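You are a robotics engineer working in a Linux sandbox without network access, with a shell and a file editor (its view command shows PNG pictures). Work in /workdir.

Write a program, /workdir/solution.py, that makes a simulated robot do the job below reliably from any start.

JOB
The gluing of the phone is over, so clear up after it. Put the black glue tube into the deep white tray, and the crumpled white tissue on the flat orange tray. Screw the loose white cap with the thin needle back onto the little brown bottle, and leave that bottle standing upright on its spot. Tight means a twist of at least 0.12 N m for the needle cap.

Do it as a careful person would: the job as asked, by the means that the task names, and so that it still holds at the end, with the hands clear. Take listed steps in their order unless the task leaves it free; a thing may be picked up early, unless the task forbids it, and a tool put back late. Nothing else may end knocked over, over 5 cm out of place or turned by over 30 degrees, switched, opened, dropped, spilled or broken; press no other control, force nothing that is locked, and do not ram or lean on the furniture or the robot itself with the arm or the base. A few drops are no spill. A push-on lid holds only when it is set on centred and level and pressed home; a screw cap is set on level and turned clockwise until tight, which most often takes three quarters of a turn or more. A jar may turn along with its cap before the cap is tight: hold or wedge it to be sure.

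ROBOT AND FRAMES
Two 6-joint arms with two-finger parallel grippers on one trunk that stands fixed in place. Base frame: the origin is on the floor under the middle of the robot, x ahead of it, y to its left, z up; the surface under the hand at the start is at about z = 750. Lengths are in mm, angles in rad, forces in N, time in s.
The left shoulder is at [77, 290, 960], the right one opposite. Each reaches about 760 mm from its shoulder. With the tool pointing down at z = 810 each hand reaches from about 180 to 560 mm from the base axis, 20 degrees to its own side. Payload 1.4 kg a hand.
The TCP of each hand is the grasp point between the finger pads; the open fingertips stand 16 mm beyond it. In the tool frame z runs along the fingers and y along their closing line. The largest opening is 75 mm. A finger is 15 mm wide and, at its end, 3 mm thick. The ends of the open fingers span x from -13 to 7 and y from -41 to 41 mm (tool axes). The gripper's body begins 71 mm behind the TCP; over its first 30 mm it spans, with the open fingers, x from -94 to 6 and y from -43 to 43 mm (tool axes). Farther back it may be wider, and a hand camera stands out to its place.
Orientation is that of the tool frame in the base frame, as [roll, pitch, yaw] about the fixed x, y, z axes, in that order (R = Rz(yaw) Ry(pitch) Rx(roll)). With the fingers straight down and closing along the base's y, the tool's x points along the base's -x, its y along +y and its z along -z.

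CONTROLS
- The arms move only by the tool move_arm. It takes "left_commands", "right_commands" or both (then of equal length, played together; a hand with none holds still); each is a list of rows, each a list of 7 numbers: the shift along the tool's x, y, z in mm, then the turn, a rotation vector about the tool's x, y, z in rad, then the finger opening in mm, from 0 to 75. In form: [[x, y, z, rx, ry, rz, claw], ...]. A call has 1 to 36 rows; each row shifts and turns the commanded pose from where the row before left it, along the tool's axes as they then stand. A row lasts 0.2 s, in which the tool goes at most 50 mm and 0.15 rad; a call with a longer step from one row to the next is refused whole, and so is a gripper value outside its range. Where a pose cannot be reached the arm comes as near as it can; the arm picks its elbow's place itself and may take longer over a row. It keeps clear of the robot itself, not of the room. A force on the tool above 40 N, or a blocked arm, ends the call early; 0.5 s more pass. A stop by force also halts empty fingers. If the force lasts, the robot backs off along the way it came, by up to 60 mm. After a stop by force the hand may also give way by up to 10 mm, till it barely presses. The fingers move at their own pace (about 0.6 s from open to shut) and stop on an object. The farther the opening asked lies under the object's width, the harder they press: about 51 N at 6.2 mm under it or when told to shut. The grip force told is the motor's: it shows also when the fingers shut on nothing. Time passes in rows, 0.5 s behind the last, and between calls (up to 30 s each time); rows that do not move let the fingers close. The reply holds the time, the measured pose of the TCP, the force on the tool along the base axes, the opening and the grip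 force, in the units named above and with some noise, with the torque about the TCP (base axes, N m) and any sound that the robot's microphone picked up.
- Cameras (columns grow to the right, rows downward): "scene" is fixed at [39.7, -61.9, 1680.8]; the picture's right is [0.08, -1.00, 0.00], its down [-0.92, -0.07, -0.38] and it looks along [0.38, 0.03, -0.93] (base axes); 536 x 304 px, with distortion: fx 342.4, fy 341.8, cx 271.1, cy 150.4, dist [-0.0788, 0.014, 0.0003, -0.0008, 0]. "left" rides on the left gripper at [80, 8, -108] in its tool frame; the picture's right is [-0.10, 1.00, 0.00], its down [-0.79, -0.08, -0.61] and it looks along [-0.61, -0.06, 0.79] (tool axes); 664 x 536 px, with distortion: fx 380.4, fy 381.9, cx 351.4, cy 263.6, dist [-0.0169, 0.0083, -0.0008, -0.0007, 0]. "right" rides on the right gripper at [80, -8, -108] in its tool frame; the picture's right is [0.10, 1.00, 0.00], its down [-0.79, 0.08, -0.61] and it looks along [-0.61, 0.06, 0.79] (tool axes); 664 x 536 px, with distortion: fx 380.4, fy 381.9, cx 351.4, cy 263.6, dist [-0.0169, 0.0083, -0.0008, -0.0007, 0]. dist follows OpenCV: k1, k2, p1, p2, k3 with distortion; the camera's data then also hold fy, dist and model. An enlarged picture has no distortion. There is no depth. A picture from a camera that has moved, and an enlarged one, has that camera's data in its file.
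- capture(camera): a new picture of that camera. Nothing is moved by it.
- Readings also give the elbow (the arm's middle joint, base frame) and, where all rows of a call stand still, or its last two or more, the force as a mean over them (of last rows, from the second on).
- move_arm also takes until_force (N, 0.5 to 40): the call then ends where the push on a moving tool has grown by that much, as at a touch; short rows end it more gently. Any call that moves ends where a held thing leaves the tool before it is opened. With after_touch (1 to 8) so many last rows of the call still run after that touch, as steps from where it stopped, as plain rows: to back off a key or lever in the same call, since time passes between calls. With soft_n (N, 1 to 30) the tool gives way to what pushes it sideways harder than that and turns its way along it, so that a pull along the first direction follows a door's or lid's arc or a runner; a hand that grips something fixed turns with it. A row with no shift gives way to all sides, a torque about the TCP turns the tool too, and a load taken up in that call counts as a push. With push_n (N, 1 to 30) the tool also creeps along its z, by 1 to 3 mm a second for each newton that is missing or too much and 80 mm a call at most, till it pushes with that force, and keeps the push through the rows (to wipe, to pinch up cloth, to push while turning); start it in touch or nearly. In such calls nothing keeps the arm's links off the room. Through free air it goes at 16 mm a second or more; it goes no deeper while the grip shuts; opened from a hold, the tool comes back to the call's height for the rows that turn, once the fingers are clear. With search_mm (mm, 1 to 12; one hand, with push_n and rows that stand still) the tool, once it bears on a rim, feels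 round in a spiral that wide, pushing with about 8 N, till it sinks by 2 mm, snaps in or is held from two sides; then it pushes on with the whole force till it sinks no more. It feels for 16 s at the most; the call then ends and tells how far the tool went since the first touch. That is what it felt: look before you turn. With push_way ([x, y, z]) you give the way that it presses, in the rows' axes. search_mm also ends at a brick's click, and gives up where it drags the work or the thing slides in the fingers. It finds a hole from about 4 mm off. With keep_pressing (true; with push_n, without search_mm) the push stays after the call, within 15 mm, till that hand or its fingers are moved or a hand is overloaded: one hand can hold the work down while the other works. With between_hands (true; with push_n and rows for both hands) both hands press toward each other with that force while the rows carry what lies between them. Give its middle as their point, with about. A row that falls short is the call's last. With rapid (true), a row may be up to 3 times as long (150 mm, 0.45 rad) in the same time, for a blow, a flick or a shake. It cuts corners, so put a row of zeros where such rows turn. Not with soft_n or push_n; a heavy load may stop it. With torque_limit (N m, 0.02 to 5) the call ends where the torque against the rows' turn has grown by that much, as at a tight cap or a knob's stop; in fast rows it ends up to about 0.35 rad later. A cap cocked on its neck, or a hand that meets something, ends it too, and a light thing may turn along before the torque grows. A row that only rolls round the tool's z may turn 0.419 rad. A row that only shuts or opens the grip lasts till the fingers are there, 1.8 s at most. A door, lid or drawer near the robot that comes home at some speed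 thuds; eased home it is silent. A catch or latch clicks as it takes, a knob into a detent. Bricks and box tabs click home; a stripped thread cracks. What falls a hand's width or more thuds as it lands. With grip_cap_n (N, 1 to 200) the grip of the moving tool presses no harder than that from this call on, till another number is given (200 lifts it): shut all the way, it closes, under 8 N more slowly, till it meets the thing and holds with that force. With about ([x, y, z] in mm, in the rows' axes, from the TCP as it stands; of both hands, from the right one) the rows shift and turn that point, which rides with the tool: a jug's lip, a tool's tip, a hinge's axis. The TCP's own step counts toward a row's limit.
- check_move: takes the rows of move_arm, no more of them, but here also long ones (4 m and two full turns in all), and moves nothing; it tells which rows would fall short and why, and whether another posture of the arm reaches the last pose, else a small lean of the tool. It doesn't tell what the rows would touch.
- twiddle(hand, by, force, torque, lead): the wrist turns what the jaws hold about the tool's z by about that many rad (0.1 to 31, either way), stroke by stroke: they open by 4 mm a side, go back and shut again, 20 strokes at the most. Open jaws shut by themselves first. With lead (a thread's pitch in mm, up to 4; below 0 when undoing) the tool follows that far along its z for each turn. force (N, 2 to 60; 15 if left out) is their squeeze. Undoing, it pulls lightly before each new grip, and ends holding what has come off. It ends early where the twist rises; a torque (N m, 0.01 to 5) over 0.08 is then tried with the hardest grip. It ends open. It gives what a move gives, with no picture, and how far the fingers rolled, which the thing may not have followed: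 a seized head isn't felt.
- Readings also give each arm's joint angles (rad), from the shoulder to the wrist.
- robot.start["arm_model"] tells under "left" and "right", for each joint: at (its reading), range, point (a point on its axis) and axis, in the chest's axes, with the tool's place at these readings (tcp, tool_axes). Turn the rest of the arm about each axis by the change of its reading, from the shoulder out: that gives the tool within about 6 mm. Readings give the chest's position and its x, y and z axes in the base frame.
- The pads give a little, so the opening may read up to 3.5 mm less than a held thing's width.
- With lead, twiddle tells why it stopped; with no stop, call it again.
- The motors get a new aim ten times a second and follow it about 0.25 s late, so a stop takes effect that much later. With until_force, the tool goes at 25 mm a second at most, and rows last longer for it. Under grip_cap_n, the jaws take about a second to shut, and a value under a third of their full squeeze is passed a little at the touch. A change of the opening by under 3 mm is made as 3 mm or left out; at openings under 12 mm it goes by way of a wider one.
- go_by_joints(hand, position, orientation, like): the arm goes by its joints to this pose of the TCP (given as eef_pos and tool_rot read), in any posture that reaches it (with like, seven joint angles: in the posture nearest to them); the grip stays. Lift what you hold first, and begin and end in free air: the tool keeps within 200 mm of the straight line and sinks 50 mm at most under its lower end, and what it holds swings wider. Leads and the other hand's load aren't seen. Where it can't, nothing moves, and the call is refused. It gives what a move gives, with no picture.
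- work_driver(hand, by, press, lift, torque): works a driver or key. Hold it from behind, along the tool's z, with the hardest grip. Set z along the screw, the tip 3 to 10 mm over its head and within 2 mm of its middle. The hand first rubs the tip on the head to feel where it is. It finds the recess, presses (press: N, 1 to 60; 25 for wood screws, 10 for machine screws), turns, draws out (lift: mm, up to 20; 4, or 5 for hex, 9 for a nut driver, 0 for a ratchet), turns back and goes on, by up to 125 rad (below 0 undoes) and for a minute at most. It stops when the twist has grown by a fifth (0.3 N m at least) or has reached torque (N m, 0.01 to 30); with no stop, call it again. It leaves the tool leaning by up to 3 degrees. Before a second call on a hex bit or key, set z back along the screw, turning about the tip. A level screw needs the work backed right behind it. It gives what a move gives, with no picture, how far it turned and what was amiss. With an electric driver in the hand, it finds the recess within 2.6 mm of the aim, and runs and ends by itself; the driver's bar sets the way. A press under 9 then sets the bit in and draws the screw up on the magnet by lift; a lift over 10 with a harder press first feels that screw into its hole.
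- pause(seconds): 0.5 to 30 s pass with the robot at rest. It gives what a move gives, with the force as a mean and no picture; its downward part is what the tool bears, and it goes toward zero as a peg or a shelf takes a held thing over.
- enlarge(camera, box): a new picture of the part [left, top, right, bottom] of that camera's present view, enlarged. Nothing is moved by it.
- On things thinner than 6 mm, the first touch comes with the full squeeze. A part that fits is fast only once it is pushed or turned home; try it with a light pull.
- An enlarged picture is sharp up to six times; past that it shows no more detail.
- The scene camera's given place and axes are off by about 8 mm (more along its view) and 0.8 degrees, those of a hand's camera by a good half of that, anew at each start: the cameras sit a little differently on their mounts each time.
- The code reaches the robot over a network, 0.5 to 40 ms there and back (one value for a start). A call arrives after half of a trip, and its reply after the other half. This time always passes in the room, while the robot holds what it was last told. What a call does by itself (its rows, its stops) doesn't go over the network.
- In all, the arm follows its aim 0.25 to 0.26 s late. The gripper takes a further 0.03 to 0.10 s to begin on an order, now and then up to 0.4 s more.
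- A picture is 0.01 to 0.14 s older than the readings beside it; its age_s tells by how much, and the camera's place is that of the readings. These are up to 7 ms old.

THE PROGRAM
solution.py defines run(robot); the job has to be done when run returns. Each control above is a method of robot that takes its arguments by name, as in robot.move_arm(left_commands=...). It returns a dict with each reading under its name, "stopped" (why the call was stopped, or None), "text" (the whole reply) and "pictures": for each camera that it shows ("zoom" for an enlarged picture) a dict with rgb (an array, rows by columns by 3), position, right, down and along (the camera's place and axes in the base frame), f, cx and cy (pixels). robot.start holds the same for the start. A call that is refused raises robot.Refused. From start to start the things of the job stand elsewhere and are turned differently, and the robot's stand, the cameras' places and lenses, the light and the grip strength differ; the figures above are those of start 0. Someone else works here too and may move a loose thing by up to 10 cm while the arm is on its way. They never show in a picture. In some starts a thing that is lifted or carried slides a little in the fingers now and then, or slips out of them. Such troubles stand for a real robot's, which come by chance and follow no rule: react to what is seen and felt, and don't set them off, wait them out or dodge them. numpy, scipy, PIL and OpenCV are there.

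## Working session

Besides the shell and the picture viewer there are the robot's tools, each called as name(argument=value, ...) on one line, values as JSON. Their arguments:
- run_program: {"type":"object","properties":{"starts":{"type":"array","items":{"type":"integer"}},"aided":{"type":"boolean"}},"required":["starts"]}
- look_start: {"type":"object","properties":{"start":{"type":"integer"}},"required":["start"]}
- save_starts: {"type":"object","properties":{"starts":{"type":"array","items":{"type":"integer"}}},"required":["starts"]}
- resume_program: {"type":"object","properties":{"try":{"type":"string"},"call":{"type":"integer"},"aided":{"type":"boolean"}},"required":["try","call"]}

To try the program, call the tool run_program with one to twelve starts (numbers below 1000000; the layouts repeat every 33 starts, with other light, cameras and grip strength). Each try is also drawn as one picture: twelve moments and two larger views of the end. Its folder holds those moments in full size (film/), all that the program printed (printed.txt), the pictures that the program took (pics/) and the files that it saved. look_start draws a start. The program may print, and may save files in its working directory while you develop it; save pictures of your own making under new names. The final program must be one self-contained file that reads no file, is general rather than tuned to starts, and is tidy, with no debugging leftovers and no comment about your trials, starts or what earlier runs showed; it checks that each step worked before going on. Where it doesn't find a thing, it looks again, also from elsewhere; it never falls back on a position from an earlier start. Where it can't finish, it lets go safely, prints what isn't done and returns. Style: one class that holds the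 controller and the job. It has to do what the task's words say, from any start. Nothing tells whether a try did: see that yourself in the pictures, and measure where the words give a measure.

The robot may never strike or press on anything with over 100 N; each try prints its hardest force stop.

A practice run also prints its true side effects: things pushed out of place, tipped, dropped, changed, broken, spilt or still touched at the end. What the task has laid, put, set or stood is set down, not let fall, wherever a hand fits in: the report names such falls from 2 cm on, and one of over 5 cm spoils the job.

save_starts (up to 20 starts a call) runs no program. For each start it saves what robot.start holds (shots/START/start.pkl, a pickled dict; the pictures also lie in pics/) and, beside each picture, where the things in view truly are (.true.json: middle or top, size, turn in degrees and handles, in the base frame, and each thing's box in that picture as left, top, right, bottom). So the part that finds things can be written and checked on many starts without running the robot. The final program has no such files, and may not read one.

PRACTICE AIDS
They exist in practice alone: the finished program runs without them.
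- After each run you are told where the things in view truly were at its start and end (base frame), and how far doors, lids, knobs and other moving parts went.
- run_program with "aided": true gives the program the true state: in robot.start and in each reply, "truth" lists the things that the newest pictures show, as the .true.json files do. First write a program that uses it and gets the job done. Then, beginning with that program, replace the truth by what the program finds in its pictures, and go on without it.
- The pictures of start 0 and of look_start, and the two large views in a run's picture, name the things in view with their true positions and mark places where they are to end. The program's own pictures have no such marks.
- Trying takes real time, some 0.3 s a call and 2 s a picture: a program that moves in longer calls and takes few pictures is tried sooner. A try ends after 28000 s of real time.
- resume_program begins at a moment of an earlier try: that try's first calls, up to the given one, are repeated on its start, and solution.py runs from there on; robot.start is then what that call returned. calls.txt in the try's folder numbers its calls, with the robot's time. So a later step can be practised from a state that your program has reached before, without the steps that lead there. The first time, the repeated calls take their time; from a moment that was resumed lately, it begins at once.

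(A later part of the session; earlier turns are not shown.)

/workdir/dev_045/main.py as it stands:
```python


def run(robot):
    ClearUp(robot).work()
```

```bash
cd /workdir; ls dev; wc -l dev/p?_*.py dev/main.py dev/dbg.py; cat dev/mk.sh; cat dev/p0_head.py dev/p1_geom.py
```

```text
base.py
dbg.py
e10.py
e11.py
e12.py
e13.py
e14.py
e15.py
e16.py
e17.py
e18.py
e19.py
e2.py
e20.py
e21.py
e22.py
e3.py
e4.py
e5.py
e6.py
e7.py
e8.py
e9.py
main.py
mk.sh
off.py
p0_head.py
p1_geom.py
p2_cam.py
p3_fit.py
p4_find.py
p5_plan.py
p6_cap.py
p7_job.py
r1.py
r2.py
r3.py
r4.py
r5.py
r6.py
sheet.py
sub.py
vis.py
   135 dev/p0_head.py
   233 dev/p1_geom.py
   220 dev/p2_cam.py
   184 dev/p3_fit.py
   172 dev/p4_find.py
   263 dev/p5_plan.py
   370 dev/p6_cap.py
    67 dev/p7_job.py
     4 dev/main.py
   111 dev/dbg.py
  1759 total
#!/bin/bash
cd /workdir/dev; cat p?_*.py dbg.py "$@" > /workdir/solution.py
"""Clears the bench after the gluing: tube into the white tray, tissue onto the orange tray, needle cap onto its bottle.

Poses are 4x4 matrices in the base frame, lengths in mm. The arms' readings are off by constant joint offsets and the
hand cameras sit off their given places, so both are first worked out from the pictures of a survey of the bench.
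"""
from collections import Counter
from itertools import product
from types import SimpleNamespace as Bag

import cv2
import numpy as np
from scipy import ndimage
from scipy.spatial.transform import Rotation

HANDS = ("left", "right")
JOINTS = [0, 1, 3, 4, 5, 6]             # the readings that belong to real joints
FRICTION = np.array([4.5, 8.5, 6.5, 4, 4.5, 4.5]) * 1e-3    # how far each joint trails its command, in rad
GIVE = 1 / np.array([80, 80, 80, 10, 10, 10])               # how far each yields to a load, in rad / N m
FLEX = np.array([0.9, 0.9, 0.9, 8, 8, 8]) * 1e-3            # how far each gives unread under a load, in rad / N m
FINE = [1, 3, 4]                        # the joints that make the last small moves
STRAIGHT = 0.55                         # with the elbow bent less than this, in rad, the hand is not where it is read
WRIST, SPAN = [-44, 0, -240], 555       # the wrist in the tool's frame, and how far from the shoulder it surely never gets
BACKLASH = 0.0022                       # half the free play of a joint, in rad
MASSES = np.array([1.47, 0.98, 0.47, 0.40, 0.72])           # of the links from the upper arm to the gripper, in kg
BENCH = 750.0
FAINT = 0.008                           # the change of tone a millimetre at which an edge counts by half
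UP = np.array([0.0, 0.0, 1.0])
# A finger from its tip to its root, as (z, x of its back, thickness) in the tool's frame.
FINGER = ((16, -4, 3), (5, -11, 6), (-5, -18, 10), (-15, -27, 13), (-25, -37, 17), (-40, -56, 22), (-48, -76, 25), (-52, -95, 28))
TIPS = [0, 0, 14]                       # between the fingertips, in the tool's frame

# Things that are round about their z: convex parts from the foot up, as ((radius, height), ...) and visible creases.
CAP = ((((9.2, 0.0), (9.2, 9.5), (7.6, 10.9)), ((1, False),)),
       (((4.95, 10.9), (4.4, 14.9), (1.85, 17.0)), ((1, False),)),
       (((0.44, 17.0), (0.44, 28.8)), ()))
BOTTLE = ((((14.0, 0.0), (15.6, 1.4), (15.6, 32.8), (14.1, 37.2), (9.8, 41.1), (6.0, 43.0)), ()),
          (((6.0, 43.0), (6.0, 49.0), (5.0, 49.0)), ((1, False), (2, True))))
TETHER = np.array([[-10, -2.4, 1.3], [-17, -2.9, -0.7], [-24, -2.6, -3.7], [-31, -1.8, -7.4], [-38, -1.0, -11.3],
                   [-45, -0.4, -15.0], [-51, 0.0, -18.0]])      # the stiff strap that leaves the cap toward its -x
CAP_LEAN = np.radians(18)               # the strap props the loose cap up so that it leans toward its +x
CAP_RISE = 9.2 * np.sin(CAP_LEAN)       # which lifts the middle of its foot by this much


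def loop(length, width, count, square=0.0):
    """Points round an ellipse, or round a rectangle when square is near 1."""
    turns = (np.arange(count) + 0.5) * 2 * np.pi / count
    points = np.c_[np.cos(turns), np.sin(turns)]
    return points / (square * np.abs(points).max(1, keepdims=True) + 1 - square) * [length / 2, width / 2]


def rim(length, width, radius, step):
    """Evenly spaced points round a rectangle with rounded corners."""
    turns = np.linspace(0, 2 * np.pi, 41) + 0.01
    ways = np.c_[np.cos(turns), np.sin(turns)]
    points = np.sign(ways) * [length / 2 - radius, width / 2 - radius] + radius * ways
    along = np.r_[0, np.linalg.norm(np.diff(points, axis=0), axis=1).cumsum()]
    return np.stack([np.interp(np.arange(0, along[-1], step), along, values) for values in points.T], 1)


def sides(start, end, count):
    """Points on a line and on its mirror image."""
    line = np.linspace(start, end, count)
    return np.r_[line, line * [1, -1]]


TUBE, TISSUE, WHITE_TRAY, ORANGE_TRAY, BROWN_BOTTLE, NEEDLE_CAP = NAMES = (
    "glue tube", "tissue", "white tray", "orange tray", "bottle", "needle cap")
# The things from above: their size, the turn after which they look the same, the least score of a sighting, and
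# marks as (feature, height above the bench, weight, points).
KINDS = {
    TUBE: Bag(size=(142, 39, 28), symmetry=2 * np.pi, least=0.5, marks=(
        ("inked", 12, 0.12, np.r_[sides((-35, 10), (24, 8), 7), sides((-35, 3), (24, 3), 4)]),
        ("dark", 12, 0.13, sides((-30, 12), (28, 10), 9)), ("inked", 12, -0.13, sides((-30, 23), (38, 21), 9)),
        ("inked", 3, 0.08, np.r_[sides((-60, 14), (-42, 12), 3), sides((-60, 5), (-50, 5), 2)]),
        ("dark", 3, 0.07, sides((-61, 16), (-38, 14), 4)),
        ("inked", 3, -0.14, np.r_[sides((-66, 26), (-38, 24), 4), sides((-70, 3), (-70, 16), 4)]),
        ("inked", 24, 0.06, sides((24, 3), (32, 3), 3)), ("inked", 24, -0.09, sides((42, 3), (47, 5), 3)),
        ("bare", 12, -0.09, sides((46, 3), (68, 3), 5)), ("bare", 3, 0.09, sides((-84, 2), (-96, 8), 5)))),
    TISSUE: Bag(size=(80, 64, 22), symmetry=np.pi, least=0.4, marks=(
        ("white", 12, 0.4, np.r_[loop(62, 50, 24), loop(40, 30, 12), loop(16, 12, 4)]), ("white", 12, -0.35, loop(92, 76, 28)),
        ("rough", 12, 0.1, np.r_[loop(30, 24, 10), loop(12, 12, 4)]), ("bare", 12, 0.15, loop(116, 100, 24)))),
    WHITE_TRAY: Bag(size=(215, 125, 32), symmetry=np.pi, least=0.45, marks=(
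        ("across", 28, -0.42, sides((-95, 61.5), (95, 61.5), 25)),
        ("across", 28, 0.28, sides((50, 106.5), (-50, 106.5), 14)[:, ::-1]),
        ("ridge", 28, 0.1, rim(211, 121, 11, 8)), ("ridge", 28, -0.08, rim(196, 106, 5, 12)),
        ("plain", 28, 0.12, rim(196, 106, 5, 16)))),
    ORANGE_TRAY: Bag(size=(118, 76, 11), symmetry=np.pi, least=0.35, marks=(
        ("orange", 9, 0.5, loop(112, 70, 40, 0.9)), ("orange", 9, -0.5, loop(125, 83, 40, 0.9)))),
    BROWN_BOTTLE: Bag(size=(32, 32, 72), symmetry=0.1, least=0.4, marks=(
        ("brown", 20, 0.55, np.r_[loop(22, 22, 12), loop(8, 8, 4)]), ("brown", 20, -0.2, loop(56, 56, 16)),
        ("bare", 20, 0.25, loop(84, 84, 20)))),
    NEEDLE_CAP: Bag(size=(20, 20, 31), symmetry=0.1, least=1.4, marks=(
        ("rough", 8, 0.4, np.r_[loop(14, 14, 10), loop(5, 5, 4)]), ("plain", 8, 0.15, loop(12, 12, 8)),
        ("bare", 8, 0.45, np.r_[loop(46, 46, 16), loop(66, 66, 16)])))}
# How the things that go into the trays are held: the opening before, in and after the grip, the hardest squeeze, how far
# above the touch they are let go, and the holds to choose from as (pitch of the fingers, mm short of the thing's middle).
PITCHES = np.radians([0, 10, -10, 20, 30, 38])
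GRIPS = {TUBE: Bag(wide=62, shut=0, loose=48, squeeze=28, above=0, holds=[*product(PITCHES, [0]), (np.radians(34), 25)]),
         TISSUE: Bag(wide=75, shut=24, loose=68, squeeze=28, above=10, holds=[*product(PITCHES, [-3])])}
ASLANT = 0.42                           # a cap that leans more than this in the fingers, in rad, is not seen well enough
SEATED = 43.0                           # the height of the cap's foot when it is screwed down
PRESS = 12                              # in N, what keeps the standing bottle from turning along with its cap
TWIST = 0.25                            # in N m, twice what the cap needs
WRING = 1.05                            # how far one hand turns the cap, in rad, before the other grips the bottle anew
CAP_WIDE = 44                           # the opening with which the fingers go round the loose cap
MARGIN = 8                              # kept from everything that stands on the bench
CLUTTER = 90                            # the height taken for things that are not known
TALLEST = 125                           # the height at which they are passed over
PLATE = Bag(front=166, low=788, high=858)   # the slab that the arms stand on, which overhangs the bench
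AREA = np.array([[440, 0], [300, 380]])     # the middle and half the size of the part of the bench in reach


class Setback(Exception):
    """A step did not work out."""


class BadHold(Setback):
    """What a hand holds has to be laid down and taken anew."""


class ClearUp:
    def __init__(self, robot):
        self.robot = robot
        self.state = dict(robot.start)
        self.bench = BENCH
        self.things = {}
        self.clutter = None
        self.lost = False               # a thing is missing, so that a new survey is due
        self.fallen = set()             # what has slipped out and not been set down since
        self.tried = Counter()          # how often each way of taking a thing has been tried
        self.strap = 0.0                # the way that the strap points once the cap is on
        self.stand = None               # where the bottle stood before it was capped
        self.twist = 0.0                # the most that the cap has been turned with, in N m
        self.arms = {hand: self.read_arm(hand) for hand in HANDS}

    # ---------------------------------------------------------------- poses and kinematics

    @staticmethod
    def frame(position=(0, 0, 0), turn=(0, 0, 0)):
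        """A pose from a position and a rotation vector or matrix."""
        pose = np.eye(4)
        turn = np.array(turn, float)
        pose[:3, :3] = turn if turn.ndim == 2 else cv2.Rodrigues(turn)[0]
        pose[:3, 3] = position
        return pose

    @staticmethod
    def turn_of(pose):
        return Rotation.from_matrix(pose[:3, :3]).as_rotvec()

    @staticmethod
    def carry(pose, points):
        return np.asarray(points, float) @ pose[:3, :3].T + pose[:3, 3]

    @staticmethod
    def bearing(way):
        return np.arctan2(way[1], way[0])

    @staticmethod
    def wrap(angle, period=2 * np.pi):
        return (angle + period / 2) % period - period / 2

    def heading(self, pose):
        """The way that the camera of a tool at this pose faces."""
        return self.bearing(pose[:3, 1]) - np.pi / 2

    def tool(self, position, heading=0.0, pitch=0.0, roll=0.0):
        """A tool pose: the camera faces along the heading, and pitch swings the fingers from down to ahead."""
        return self.frame(position, Rotation.from_euler("ZYX", [heading, -pitch, roll]).as_matrix() * [-1, 1, -1])

    def shifted(self, pose, shift):
        return self.frame(shift) @ pose

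    def reading(self, hand):
        turn = Rotation.from_euler("xyz", self.state[hand + "_tool_rot"]).as_matrix()
        return self.frame(self.state[hand + "_eef_pos"], turn)

    def joints(self, hand):
        """The joint readings, made finer by the tool's pose. The first joint bears no weight and lags by its play."""
        arm = self.arms[hand]
        angles = self.invert(hand, self.reading(hand), np.array(self.state[hand + "_joint angles"])[JOINTS])[0]
        angles[0] = arm.swivel = np.clip(arm.swivel, angles[0] - BACKLASH, angles[0] + BACKLASH)
        return angles

    def camera_reading(self, picture):
        axes = np.array([picture["right"], picture["down"], picture["along"]]).T
        return self.frame(picture["position"], Rotation.from_matrix(axes).as_matrix())

    def read_arm(self, hand):
        model = self.state["arm_model"][hand]
        chest = self.frame(self.state["chest position"], np.array(self.state["chest axes"]).T)
        axes = np.array(model["axis"])[JOINTS] @ chest[:3, :3].T
        home = chest @ self.frame(model["tcp"], Rotation.from_matrix(np.array(model["tool_axes"]).T).as_matrix())
        mount = np.linalg.inv(self.reading(hand)) @ self.camera_reading(self.state["pictures"][hand])
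        return Bag(at=np.array(model["at"])[JOINTS], limits=np.array(model["range"])[JOINTS], home=home,
                   axes=axes / np.linalg.norm(axes, axis=1, keepdims=True),
                   points=self.carry(chest, np.array(model["point"])[JOINTS]), given_mount=mount, mount=mount,
                   offsets=np.zeros(6), lead=np.zeros(6), press=0.0, swivel=model["at"][0], opening=75.0,
                   load=None, parked=False, side=1 if hand == "left" else -1)

    def chain(self, hand, angles):
        """The tool's pose at these joint angles, and a point on each joint's axis with that axis."""
        arm, pose, points, axes = self.arms[hand], np.eye(4), [], []
        for point, axis, change in zip(arm.points, arm.axes, angles - arm.at):
            points.append(self.carry(pose, point))
            axes.append(pose[:3, :3] @ axis)
            turn = cv2.Rodrigues(axis * change)[0]
            pose = pose @ self.frame(point - turn @ point, turn)
        return pose @ arm.home, np.array(points), np.array(axes)

    def sag(self, hand, angles):
        """How far the arm's own weight turns each joint beyond its reading."""
        pose, points, axes = self.chain(hand, angles)
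        middles = np.array([points[1:3].mean(0), points[2:4].mean(0), points[4], points[5], self.carry(pose, [-44, 0, -95])])
        levers = np.cross(axes[:, None], middles - points[:, None])[..., 2]
        loads = -9.81e-3 * np.triu(levers, -1) @ MASSES
        return FLEX * loads + BACKLASH * np.tanh(loads / 0.1)

    def invert(self, hand, pose, angles):
        for _ in range(20):
            now, points, axes = self.chain(hand, angles)
            miss = np.r_[pose[:3, 3] - now[:3, 3], 200 * cv2.Rodrigues(pose[:3, :3] @ now[:3, :3].T)[0].ravel()]
            if np.linalg.norm(miss) < 0.02:
                return angles, True
            slope = np.r_[np.cross(axes, now[:3, 3] - points).T, 200 * axes.T]
            step = np.linalg.solve(slope.T @ slope + 20 * np.eye(6), slope.T @ miss)
            angles = angles + step * min(1.0, 0.5 / np.abs(step).max())
        return angles, False

    def solve(self, hand, pose):
        """The joint readings that truly put the tool at this pose, and their room to the limits (below 0: none)."""
        arm = self.arms[hand]
        if np.linalg.norm(self.carry(pose, WRIST) - arm.points[0] - 40 * UP) > SPAN:
            return arm.at, -1.0
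        outward, heading = self.bearing(pose[:3, 3] - arm.points[0]), self.heading(pose)
        first = np.array([-outward, 0.6, 1.7, 0.9, np.pi / 2, self.wrap(heading - outward)])
        angles, solved = self.invert(hand, pose, first)
        angles = angles - arm.offsets - self.sag(hand, angles - arm.offsets)
        angles -= 2 * np.pi * np.round((angles - arm.limits.mean(1)) / (2 * np.pi))
        room = min((angles - arm.limits[:, 0]).min(), (arm.limits[:, 1] - angles).min(), (angles[2] - STRAIGHT) / 2)
        return angles, room if solved else -1.0

    def solve_or_fail(self, hand, pose):
        angles, room = self.solve(hand, pose)
        if room < 0:
            raise Setback(f"the {hand} arm does not reach {pose[:3, 3].round()}")
        return angles

    def reaches(self, hand, *poses):
        return all(self.solve(hand, pose)[1] > 0.05 for pose in poses)

    def levers(self, hand, angles):
        """How the fingertips move with each joint, in mm / rad."""
        pose, points, axes = self.chain(hand, angles)
        return np.cross(axes, self.carry(pose, TIPS) - points)

    def true_tool(self, hand, angles=None):
        angles = self.joints(hand) if angles is None else angles
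        return self.chain(hand, angles + self.arms[hand].offsets + self.sag(hand, angles))[0]

    # ---------------------------------------------------------------- moving

    def call(self, control, **arguments):
        reply = getattr(self.robot, control)(**arguments)
        self.state.update(reply)
        return reply

    def play(self, hand, postures, pace=1.0, rest=0, press=0.0, **options):
        """Takes the arm through these joint postures, from where it is. Tells why it was stopped, if it was.

        Friction keeps each joint behind its command, so the command leads it in the way that it is to go. It also
        leads the soft joints by what makes the fingertips press straight down with this force.
        """
        def pressing(angles, force):
            return -1e-3 * force * GIVE * self.levers(hand, angles)[:, 2]

        arm, angles = self.arms[hand], self.joints(hand)
        arm.parked = False
        lead, aims = arm.lead, [angles + arm.lead + pressing(angles, arm.press)]
        for before, after in zip([angles, *postures], postures):
            way = np.sign(after - before) * (np.abs(after - before) > 0.001)
            lead = np.where(way * lead < 0.6 * FRICTION * way ** 2, way * FRICTION, lead)
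            aims.append(after + lead + pressing(after, press))
        poses, rows = [self.chain(hand, aim)[0] for aim in aims], []
        for before, after in zip(poses, poses[1:]):
            step = np.linalg.inv(before) @ after
            turn = self.turn_of(step)
            count = int(max(np.linalg.norm(step[:3, 3]) / 45, np.linalg.norm(turn) / 0.14) / pace) + 1
            for k in range(count):
                shift = cv2.Rodrigues(-turn * k / count)[0] @ step[:3, 3] / count
                rows.append([*shift.tolist(), *(turn / count).tolist(), float(arm.opening)])
        rows += [[0.0] * 6 + [float(arm.opening)]] * rest
        stopped = None
        while rows and not stopped:
            stopped = self.call("move_arm", **{hand + "_commands": rows[:36]}, **options)["stopped"]
            rows = rows[36:]
        arm.press = (press if postures else arm.press) * (not stopped)
        lag = aims[-1] - self.joints(hand) - pressing(aims[-1], arm.press)
        arm.lead = np.clip(lag, -2 * FRICTION, 2 * FRICTION) * (not stopped)
        return stopped

    def follow(self, hand, postures, **options):
        """Plays the postures to their end. A soft load that only sags is taken for a lost one, so that stop is checked."""
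        stopped = self.play(hand, postures, **options)
        for _ in range(3):
            if postures and stopped and "left the tool" in stopped and self.holds(hand):
                postures = postures[np.abs(postures - self.joints(hand)).max(1).argmin():]
                stopped = self.play(hand, postures, **options)
        if stopped:
            raise Setback(f"the {hand} arm was stopped: {stopped}")
        if postures and np.linalg.norm(self.offset(hand, self.true_tool(hand, postures[-1]))) > 18:
            raise Setback(f"the {hand} arm fell short")

    def postures(self, hand, poses):
        return [self.solve_or_fail(hand, pose) for pose in poses]

    def line(self, hand, pose, **options):
        """A straight move of the tool."""
        self.follow(hand, self.postures(hand, [pose]), **options)

    def between(self, hand, start, end):
        """Postures that lead evenly from one to another."""
        goal, here = self.chain(hand, end)[0], self.chain(hand, start)[0]
        span = max(np.linalg.norm(goal[:3, 3] - here[:3, 3]) / 34, np.abs(end - start).max() / 0.11,
                   np.linalg.norm(self.turn_of(np.linalg.inv(here) @ goal)) / 0.11)
        return list(np.linspace(start, end, int(span) + 2)[1:])

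    def swing(self, hand, pose):
        """A move through free air."""
        self.follow(hand, self.between(hand, self.joints(hand), self.solve_or_fail(hand, pose)), rest=1)

    def offset(self, hand, pose):
        """The way from the fingertips to where this pose has them."""
        return self.carry(pose, TIPS) - self.carry(self.true_tool(hand), TIPS)

    def inch(self, hand, pose, **options):
        """A small move of the fingertips to a pose. Joints stick and slip, so as few as will do take part."""
        angles = self.joints(hand)
        angles[FINE] += np.linalg.solve(self.levers(hand, angles)[FINE].T, self.offset(hand, pose))
        self.follow(hand, [angles], pace=0.15, rest=1, **options)

    def settle(self, hand, pose, within=0.8):
        """Corrects for the joints' friction and sag until the downward fingers are at the pose, or in the end near it."""
        for count in range(10):
            miss = np.linalg.norm(self.offset(hand, pose) * [1, 1, 0.6])
            if miss > 5 or np.linalg.norm(self.turn_of(np.linalg.inv(pose) @ self.true_tool(hand))) > 0.025:
                self.line(hand, pose, pace=0.3, rest=1)
            elif miss > max(within, 0.4 * (count - 2)):
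                self.inch(hand, pose)

    def grip(self, hand, opening, **options):
        self.arms[hand].opening = opening
        self.play(hand, [], rest=2, **options)

    def relax(self, hand):
        """Sets the command to where the arm is, so that it does not spring when it lets go."""
        try:
            self.call("go_by_joints", hand=hand, position=self.state[hand + "_eef_pos"],
                      orientation=self.state[hand + "_tool_rot"], like=self.state[hand + "_joint angles"])
        except self.robot.Refused:
            self.play(hand, [self.joints(hand)])
        self.arms[hand].lead, self.arms[hand].press = np.zeros(6), 0.0

    def touch(self, hand, force=3, rows=7):
        """Creeps straight down until the hand, or what it holds, rests on something."""
        self.follow(hand, [], rest=rows, push_n=force, push_way=(-self.true_tool(hand)[2, :3]).tolist())
        self.relax(hand)
```

```bash
cd /workdir; cat dev/p5_plan.py
```

```text
    # ---------------------------------------------------------------- keeping clear

    def outside(self, name, pose, points):
        """How far these points lie outside a thing's footprint."""
        return (np.abs(self.carry(np.linalg.inv(pose), points)[..., :2]) - np.array(KINDS[name].size[:2]) / 2).max(-1)

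    def solids(self, name, pose):
        """Points all over a thing at this pose, in convex groups."""
        def rings(*profile):
            return np.concatenate([np.c_[loop(2 * radius, 2 * radius, 12), np.full(12, height)] for radius, height in profile])

        length, width, height = KINDS[name].size
        if name in GRIPS:
            parts = [np.array(list(product(np.linspace(-length / 2, length / 2, 7), (-width / 2, width / 2), (0, height))))]
        else:
            parts = [rings((9.9, -0.3), (9.9, 11), (1, 29)), np.concatenate([TETHER + [0, y, z] for y in (-2, 2) for z in (-1, 1)])]
        if name == BROWN_BOTTLE:
            parts.append(rings((16, -SEATED), (16, -10), (7, 0)))
        return [self.carry(pose, part) for part in parts]

    def hull(self, pose, opening, load=None):
        """Points all over the hand and its load."""
        points = [(x, side * (opening / 2 + y), z) for z, back, thick in FINGER for side in (-1, 1)
                  for x, wide in ((7, 0.5), (back / 3, 1), (back, 0.5)) for y in (0, max(3, wide * thick))]
        points += product((6, -44, -94), (-60, -20, 20, 60), (-65,))
        points += product((30, 72, 104), (-25, 0, 25), (-104, -138))
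        points += product((-10,), (-30, 30), (-170, -240))
        return np.concatenate([self.carry(pose, points), *(self.solids(load.name, pose @ load.pose) if load else ())])

    def risk(self, points, skip=(), clutter=CLUTTER):
        """By how much, all told, these points come too near to what stands on the bench."""
        heights = np.zeros(len(points))
        if self.clutter:
            cells = (points[:, 1::-1] - self.clutter.corner[::-1]) / self.clutter.step
            heights = clutter * ndimage.map_coordinates(self.clutter.taken, cells.T, order=0, mode="nearest")
        over = (points[:, 0] < PLATE.front + MARGIN) & (points[:, 2] > PLATE.low - MARGIN)
        heights = np.where(over, PLATE.high + MARGIN - self.bench, heights * (points[:, 0] > PLATE.front + 20))
        for name, pose in self.things.items():
            if name not in skip:
                outside = self.outside(name, pose, points)
                near = (outside < MARGIN) & ((outside > -MARGIN - 7) | (name != WHITE_TRAY))
                heights = np.maximum(heights, near * (KINDS[name].size[2] + MARGIN))
        return np.maximum(heights + self.bench - points[:, 2], 0).sum()

    def raised(self, hand, pose, height):
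        """The pose lifted. As far as the arm needs, it is rolled back, drawn in toward the shoulder and swung out."""
        arm, pose = self.arms[hand], self.shifted(pose, height * UP)
        roll = self.solve(hand, pose)[0][5]
        excess = np.clip(roll - np.clip(roll, *(arm.limits[5] + [0.08, -0.08])), -0.3, 0.3)
        inward = (arm.points[0] - pose[:3, 3]) * [1, 1, 0]
        inward /= np.linalg.norm(inward)
        for swing, back in product((0, 0.12, 0.25), np.arange(0, np.clip(1.6 * (pose[2, 3] - self.bench), 35, 300), 10)):
            lifted = self.frame(pose[:3, 3] + inward * back, np.cross(UP, inward) * swing)
            lifted = lifted @ self.frame(turn=pose[:3, :3]) @ self.frame(turn=-UP * excess)
            if self.reaches(hand, lifted):
                return lifted
        raise Setback(f"the {hand} arm does not reach {pose[:3, 3].round()}")

    def is_clear(self, hand, pose):
        arm = self.arms[hand]
        return not self.risk(self.hull(pose, arm.opening, arm.load), [arm.load and arm.load.name], TALLEST)

    def above(self, hand, pose, height):
        """The pose lifted by this much, or as much more as keeps the hand clear."""
        while height < TALLEST + 20 and not self.is_clear(hand, self.raised(hand, pose, height)):
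            height += 15
        return self.raised(hand, pose, height)

    def travel(self, hand, goal, pace=1.0):
        """Up, across and down to a pose, no higher than needed."""
        here, start, end = self.true_tool(hand), self.joints(hand), self.solve_or_fail(hand, goal)
        for level in max(here[2, 3], goal[2, 3]) + np.arange(0, 210, 15):
            tops = [self.solve_or_fail(hand, self.raised(hand, pose, level - pose[2, 3])) if level > pose[2, 3] + 5 else angles
                    for pose, angles in ((here, start), (goal, end))]
            across = self.between(hand, *tops)
            if level > self.bench + TALLEST + 60 or all(self.is_clear(hand, self.true_tool(hand, angles)) for angles in across[:-1]):
                break
        self.follow(hand, self.between(hand, start, tops[0]) + across + self.between(hand, tops[1], end), pace=pace, rest=1)

    # ---------------------------------------------------------------- the tube and the tissue

    def stance(self, hand, name, places, hold, skip):
        """The best reachable way to have the fingers round this thing at one of these (cost, pose), as (cost, tool, pose)."""
        grip, (pitch, short), options, shoulder = GRIPS[name], hold, [], self.arms[hand].points[0]
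        for roll in np.radians([0, 8, -8, 15, -15]) if name == TUBE else [0]:
            held = self.tool([0, 0, 0], 0, pitch, roll)
            held[:3, 3] = self.carry(held, [-2, 0, -8]) * [1, 1, 0] + [-short, 0, 2 - self.hull(held, grip.wide)[:12, 2].min()]
            for (cost, place), flip in product(places, (0, np.pi)):
                pose = place @ self.frame(turn=UP * flip) @ held
                if abs(self.wrap(self.heading(pose) - self.bearing(place[:3, 3] - shoulder))) < 2.1:
                    options.append((cost + 4 * abs(pitch) + short / 10 + 12 * abs(roll), pose, place))
        best = (40, None)
        for cost, pose, place in sorted(options, key=lambda option: option[0]):
            if cost < best[0] and self.reaches(hand, self.shifted(pose, 25 * UP), pose):
                points = np.concatenate([self.hull(pose, grip.wide), *self.solids(name, self.shifted(place, UP))])
                best = min(best, (cost + self.risk(points, skip) / 20, pose, place), key=lambda option: option[0])
        return best if best[0] < 40 else None

    def turned(self, name, pose):
        """The ways in which this thing may be taken to lie, as (cost, pose). The tissue is nearly round."""
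        turns = np.radians(np.arange(-45, 46, 15)) if name == TISSUE else [0]
        return [(3 * np.sin(turn) ** 2, pose @ self.frame(turn=UP * turn)) for turn in turns]

    def berths(self, name, tray):
        """Where this thing may be laid in its tray, as (cost, pose)."""
        if name == TISSUE:
            return [(cost + abs(x) / 8, pose) for x in (0, 14, -14)
                    for cost, pose in self.turned(name, self.where(tray) @ self.frame([x, 0, 0]))]
        places = [(abs(x) / 15 + abs(y) / 10 + abs(turn) / 10, self.where(tray) @ self.frame([x, y, 3], UP * np.radians(turn)))
                  for x, y, turn in product((0, 12, -12, 22, -22), (0, 10, -10, 20, -20), (0, 8, -8, 16, -16, 24, -24))]
        return [(cost, pose) for cost, pose in places if self.outside(tray, self.things[tray], self.solids(name, pose)[0]).max() < -12]

    def stale(self, name, hand, hold):
        """A cost on ways that have been tried before, so that a new try differs from the last."""
        return self.tried[name, hand] + 2 * self.tried[name, hand, hold]

    def berthing(self, hand, name, tray, hold):
        return self.stance(hand, name, self.berths(name, tray), hold, [name, tray if name == TISSUE else None])

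    def route(self, name, tray, pose, hands=HANDS):
        """The best way for one hand to take this thing from this pose to its tray, as (cost, hand, hold, tool)."""
        ways = []
        for hand, hold in product(hands, GRIPS[name].holds):
            if not ways or 8 * abs(hold[0]) + hold[1] / 5 < min(way[0] for way in ways):
                take = self.stance(hand, name, self.turned(name, pose), hold, [name])
                lay = take and self.berthing(hand, name, tray, hold)
                if lay:
                    ways.append((take[0] + lay[0] + self.stale(name, hand, hold), hand, hold, take[1]))
        return min(ways, key=lambda way: way[0], default=None)

    def first_leg(self, name):
        """The best way to take up a thing that no one hand can bring to its tray."""
        takes = [(self.stance(hand, name, self.turned(name, self.where(name)), hold, [name]), hand, hold)
                 for hand, hold in product(HANDS, GRIPS[name].holds)]
        ways = [(take[0] + self.stale(name, hand, hold), hand, hold, take[1]) for take, hand, hold in takes if take]
        if not ways:
            raise Setback(f"the {name} is out of reach")
        return min(ways, key=lambda way: way[0])

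    def bare_places(self, hand, shoulder, half):
        """Poses that face away from this shoulder with so much bare bench round them, as (cost, pose), the nearest first."""
        places, here = [], self.true_tool(hand)[:3, 3]
        patch = list(product(*(np.linspace(-reach, reach, reach // 8 + 1) for reach in half), (1,)))
        for x, y in product(range(260, 620, 30), range(-240, 241, 30)):
            place = np.array([x, y, self.bench])
            pose = self.frame(place, UP * self.bearing(place - shoulder))
            if not self.risk(self.carry(pose, patch), [self.arms[hand].load.name]):
                places.append((np.linalg.norm(place - here) / 100, pose))
        return sorted(places, key=lambda place: place[0])

    def relay(self, hand, name, tray, hold):
        """A bare place where this hand can lay the thing down for the other one to take it to its tray."""
        other, ways = HANDS[hand == "left"], []
        for place in self.bare_places(hand, self.arms[other].points[0], (90, 45)):
            lay = self.stance(hand, name, [place], hold, [name])
            onward = lay and self.route(name, tray, place[1], [other])
            if onward:
                ways.append((lay[0] + onward[0], *lay[1:]))
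            if len(ways) == 4:
                break
        return min(ways, key=lambda way: way[0], default=None)

    def close_in(self, hand, name, pose, heights):
        """Brings the hand toward a pose at this thing, which it looks at from each height. Returns the pose, corrected."""
        for height in heights:
            last = self.where(name)
            self.travel(hand, self.above(hand, pose, height))
            self.see(hand, name)
            if self.strayed(name, self.things[name], last):
                raise Setback(f"the {name} has been moved")
            pose = self.things[name] @ np.linalg.inv(last) @ pose
        return pose

    def holds(self, hand):
        """Whether the fingers press on something. The hanging tissue is too soft to be felt, so only a look can miss it."""
        load = self.arms[hand].load
        return load and load.name == TISSUE or self.state[hand + "_gripper_force"] > 1.2 and self.state[hand + "_opening"] > 8

    def pick(self, name, tray):
        grip = GRIPS[name]
        _, hand, hold, pose = self.route(name, tray, self.where(name)) or self.first_leg(name)
        self.trace("pick", hand, hold, pose)  # DBG
        self.tried.update([(name, hand), (name, hand, hold)])
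        self.make_way(hand)
        self.arms[hand].opening = grip.wide
        pose = self.close_in(hand, name, pose, (115, 40 + 50 * abs(hold[0])))
        sight = pose[:3, 3] - (self.true_tool(hand) @ self.arms[hand].mount)[:3, 3]
        self.travel(hand, self.shifted(pose, 28 * UP), pace=0.5)
        self.settle(hand, self.shifted(pose, 28 * UP), 1.5)
        self.line(hand, self.shifted(pose, 7 * UP), pace=0.25, rest=1)
        self.touch(hand)
        # The touch tells the true level, and so how far along the line of sight the thing lies.
        shift = sight * (self.true_tool(hand)[2, 3] + 2 - pose[2, 3]) / sight[2]
        pose, lying = self.shifted(pose, shift), self.shifted(self.things[name], shift)
        self.line(hand, pose, pace=0.2, rest=1)
        self.grip(hand, grip.shut, grip_cap_n=grip.squeeze)
        self.trace("grip", hand)  # DBG
        if not self.holds(hand):
            raise Setback(f"the fingers missed the {name}")
        self.arms[hand].load = Bag(name=name, pose=np.linalg.inv(pose) @ lying, hold=hold, home=pose)
        self.line(hand, self.raised(hand, pose, 25), pace=0.3, rest=1)
        return hand

    def lay(self, hand, pose):
        """Sets the load down from above this pose and lets go."""
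        arm = self.arms[hand]
        name, grip = arm.load.name, GRIPS.get(arm.load.name, Bag(loose=CAP_WIDE, above=0))
        self.travel(hand, self.raised(hand, pose, 42))
        self.line(hand, self.shifted(pose, 22 * UP), pace=0.4)
        self.line(hand, self.shifted(pose, 10 * UP), pace=0.25, rest=1)
        self.touch(hand)
        self.trace("touch", hand)  # DBG
        if grip.above:
            self.line(hand, self.shifted(self.true_tool(hand), grip.above * UP), pace=0.2, rest=1)
        lying, arm.load = self.true_tool(hand) @ arm.load.pose, None
        self.fallen.discard(name)
        heading = self.bearing(lying[:3, 0])
        self.things[name], self.strap = self.frame([*lying[:2, 3], self.bench], UP * heading), heading + np.pi
        if name == NEEDLE_CAP:
            self.things[name] = self.resting_cap(lying[:3, 3], heading)
        for opening in np.linspace(self.state[hand + "_opening"], grip.loose, 4)[1:]:
            self.grip(hand, opening)
        self.withdraw(hand)

    def withdraw(self, hand, height=100):
        here = self.true_tool(hand)
        self.line(hand, self.raised(hand, here, 30), pace=0.3)
        self.line(hand, self.raised(hand, here, height), pace=0.7, rest=1)

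    def put(self, hand, name, tray):
        load = self.arms[hand].load
        if not self.holds(hand):
            raise Setback(f"the {name} has slipped out")
        way = self.berthing(hand, name, tray, load.hold)
        self.trace("put", way)  # DBG
        if way:
            height = max(45, self.bench + 165 - (way[1] @ self.arms[hand].mount)[2, 3])
            pose = self.close_in(hand, tray, way[1], [height])
        else:
            way = self.relay(hand, name, tray, load.hold)
            self.trace("relay", way)  # DBG
            pose = way[1] if way else load.home
        self.lay(hand, pose)

    def lies_in(self, name, tray):
        """Whether the thing, by its last sighting, lies wholly inside the white tray or mainly on the orange one."""
        points = self.solids(name, self.where(name))[0] if name == TUBE else self.where(name)[:3, 3]
        return self.outside(tray, self.where(tray), points).max() < (-2 if name == TUBE else -20)

    def bring(self, name, tray):
        """One try at bringing a thing to its tray. Tells whether it is there."""
        if not self.holder() and name not in self.fallen and self.lies_in(name, tray):
            return True
        hand = self.holder() or self.pick(name, tray)
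        self.put(hand, name, tray)
        self.see(hand, name)
        if self.outside(tray, self.things[tray], self.things[name][:3, 3]) < 30:
            self.see(hand, tray)
        return self.lies_in(name, tray)

    def holder(self):
        return next((hand for hand in HANDS if self.arms[hand].load), None)
```

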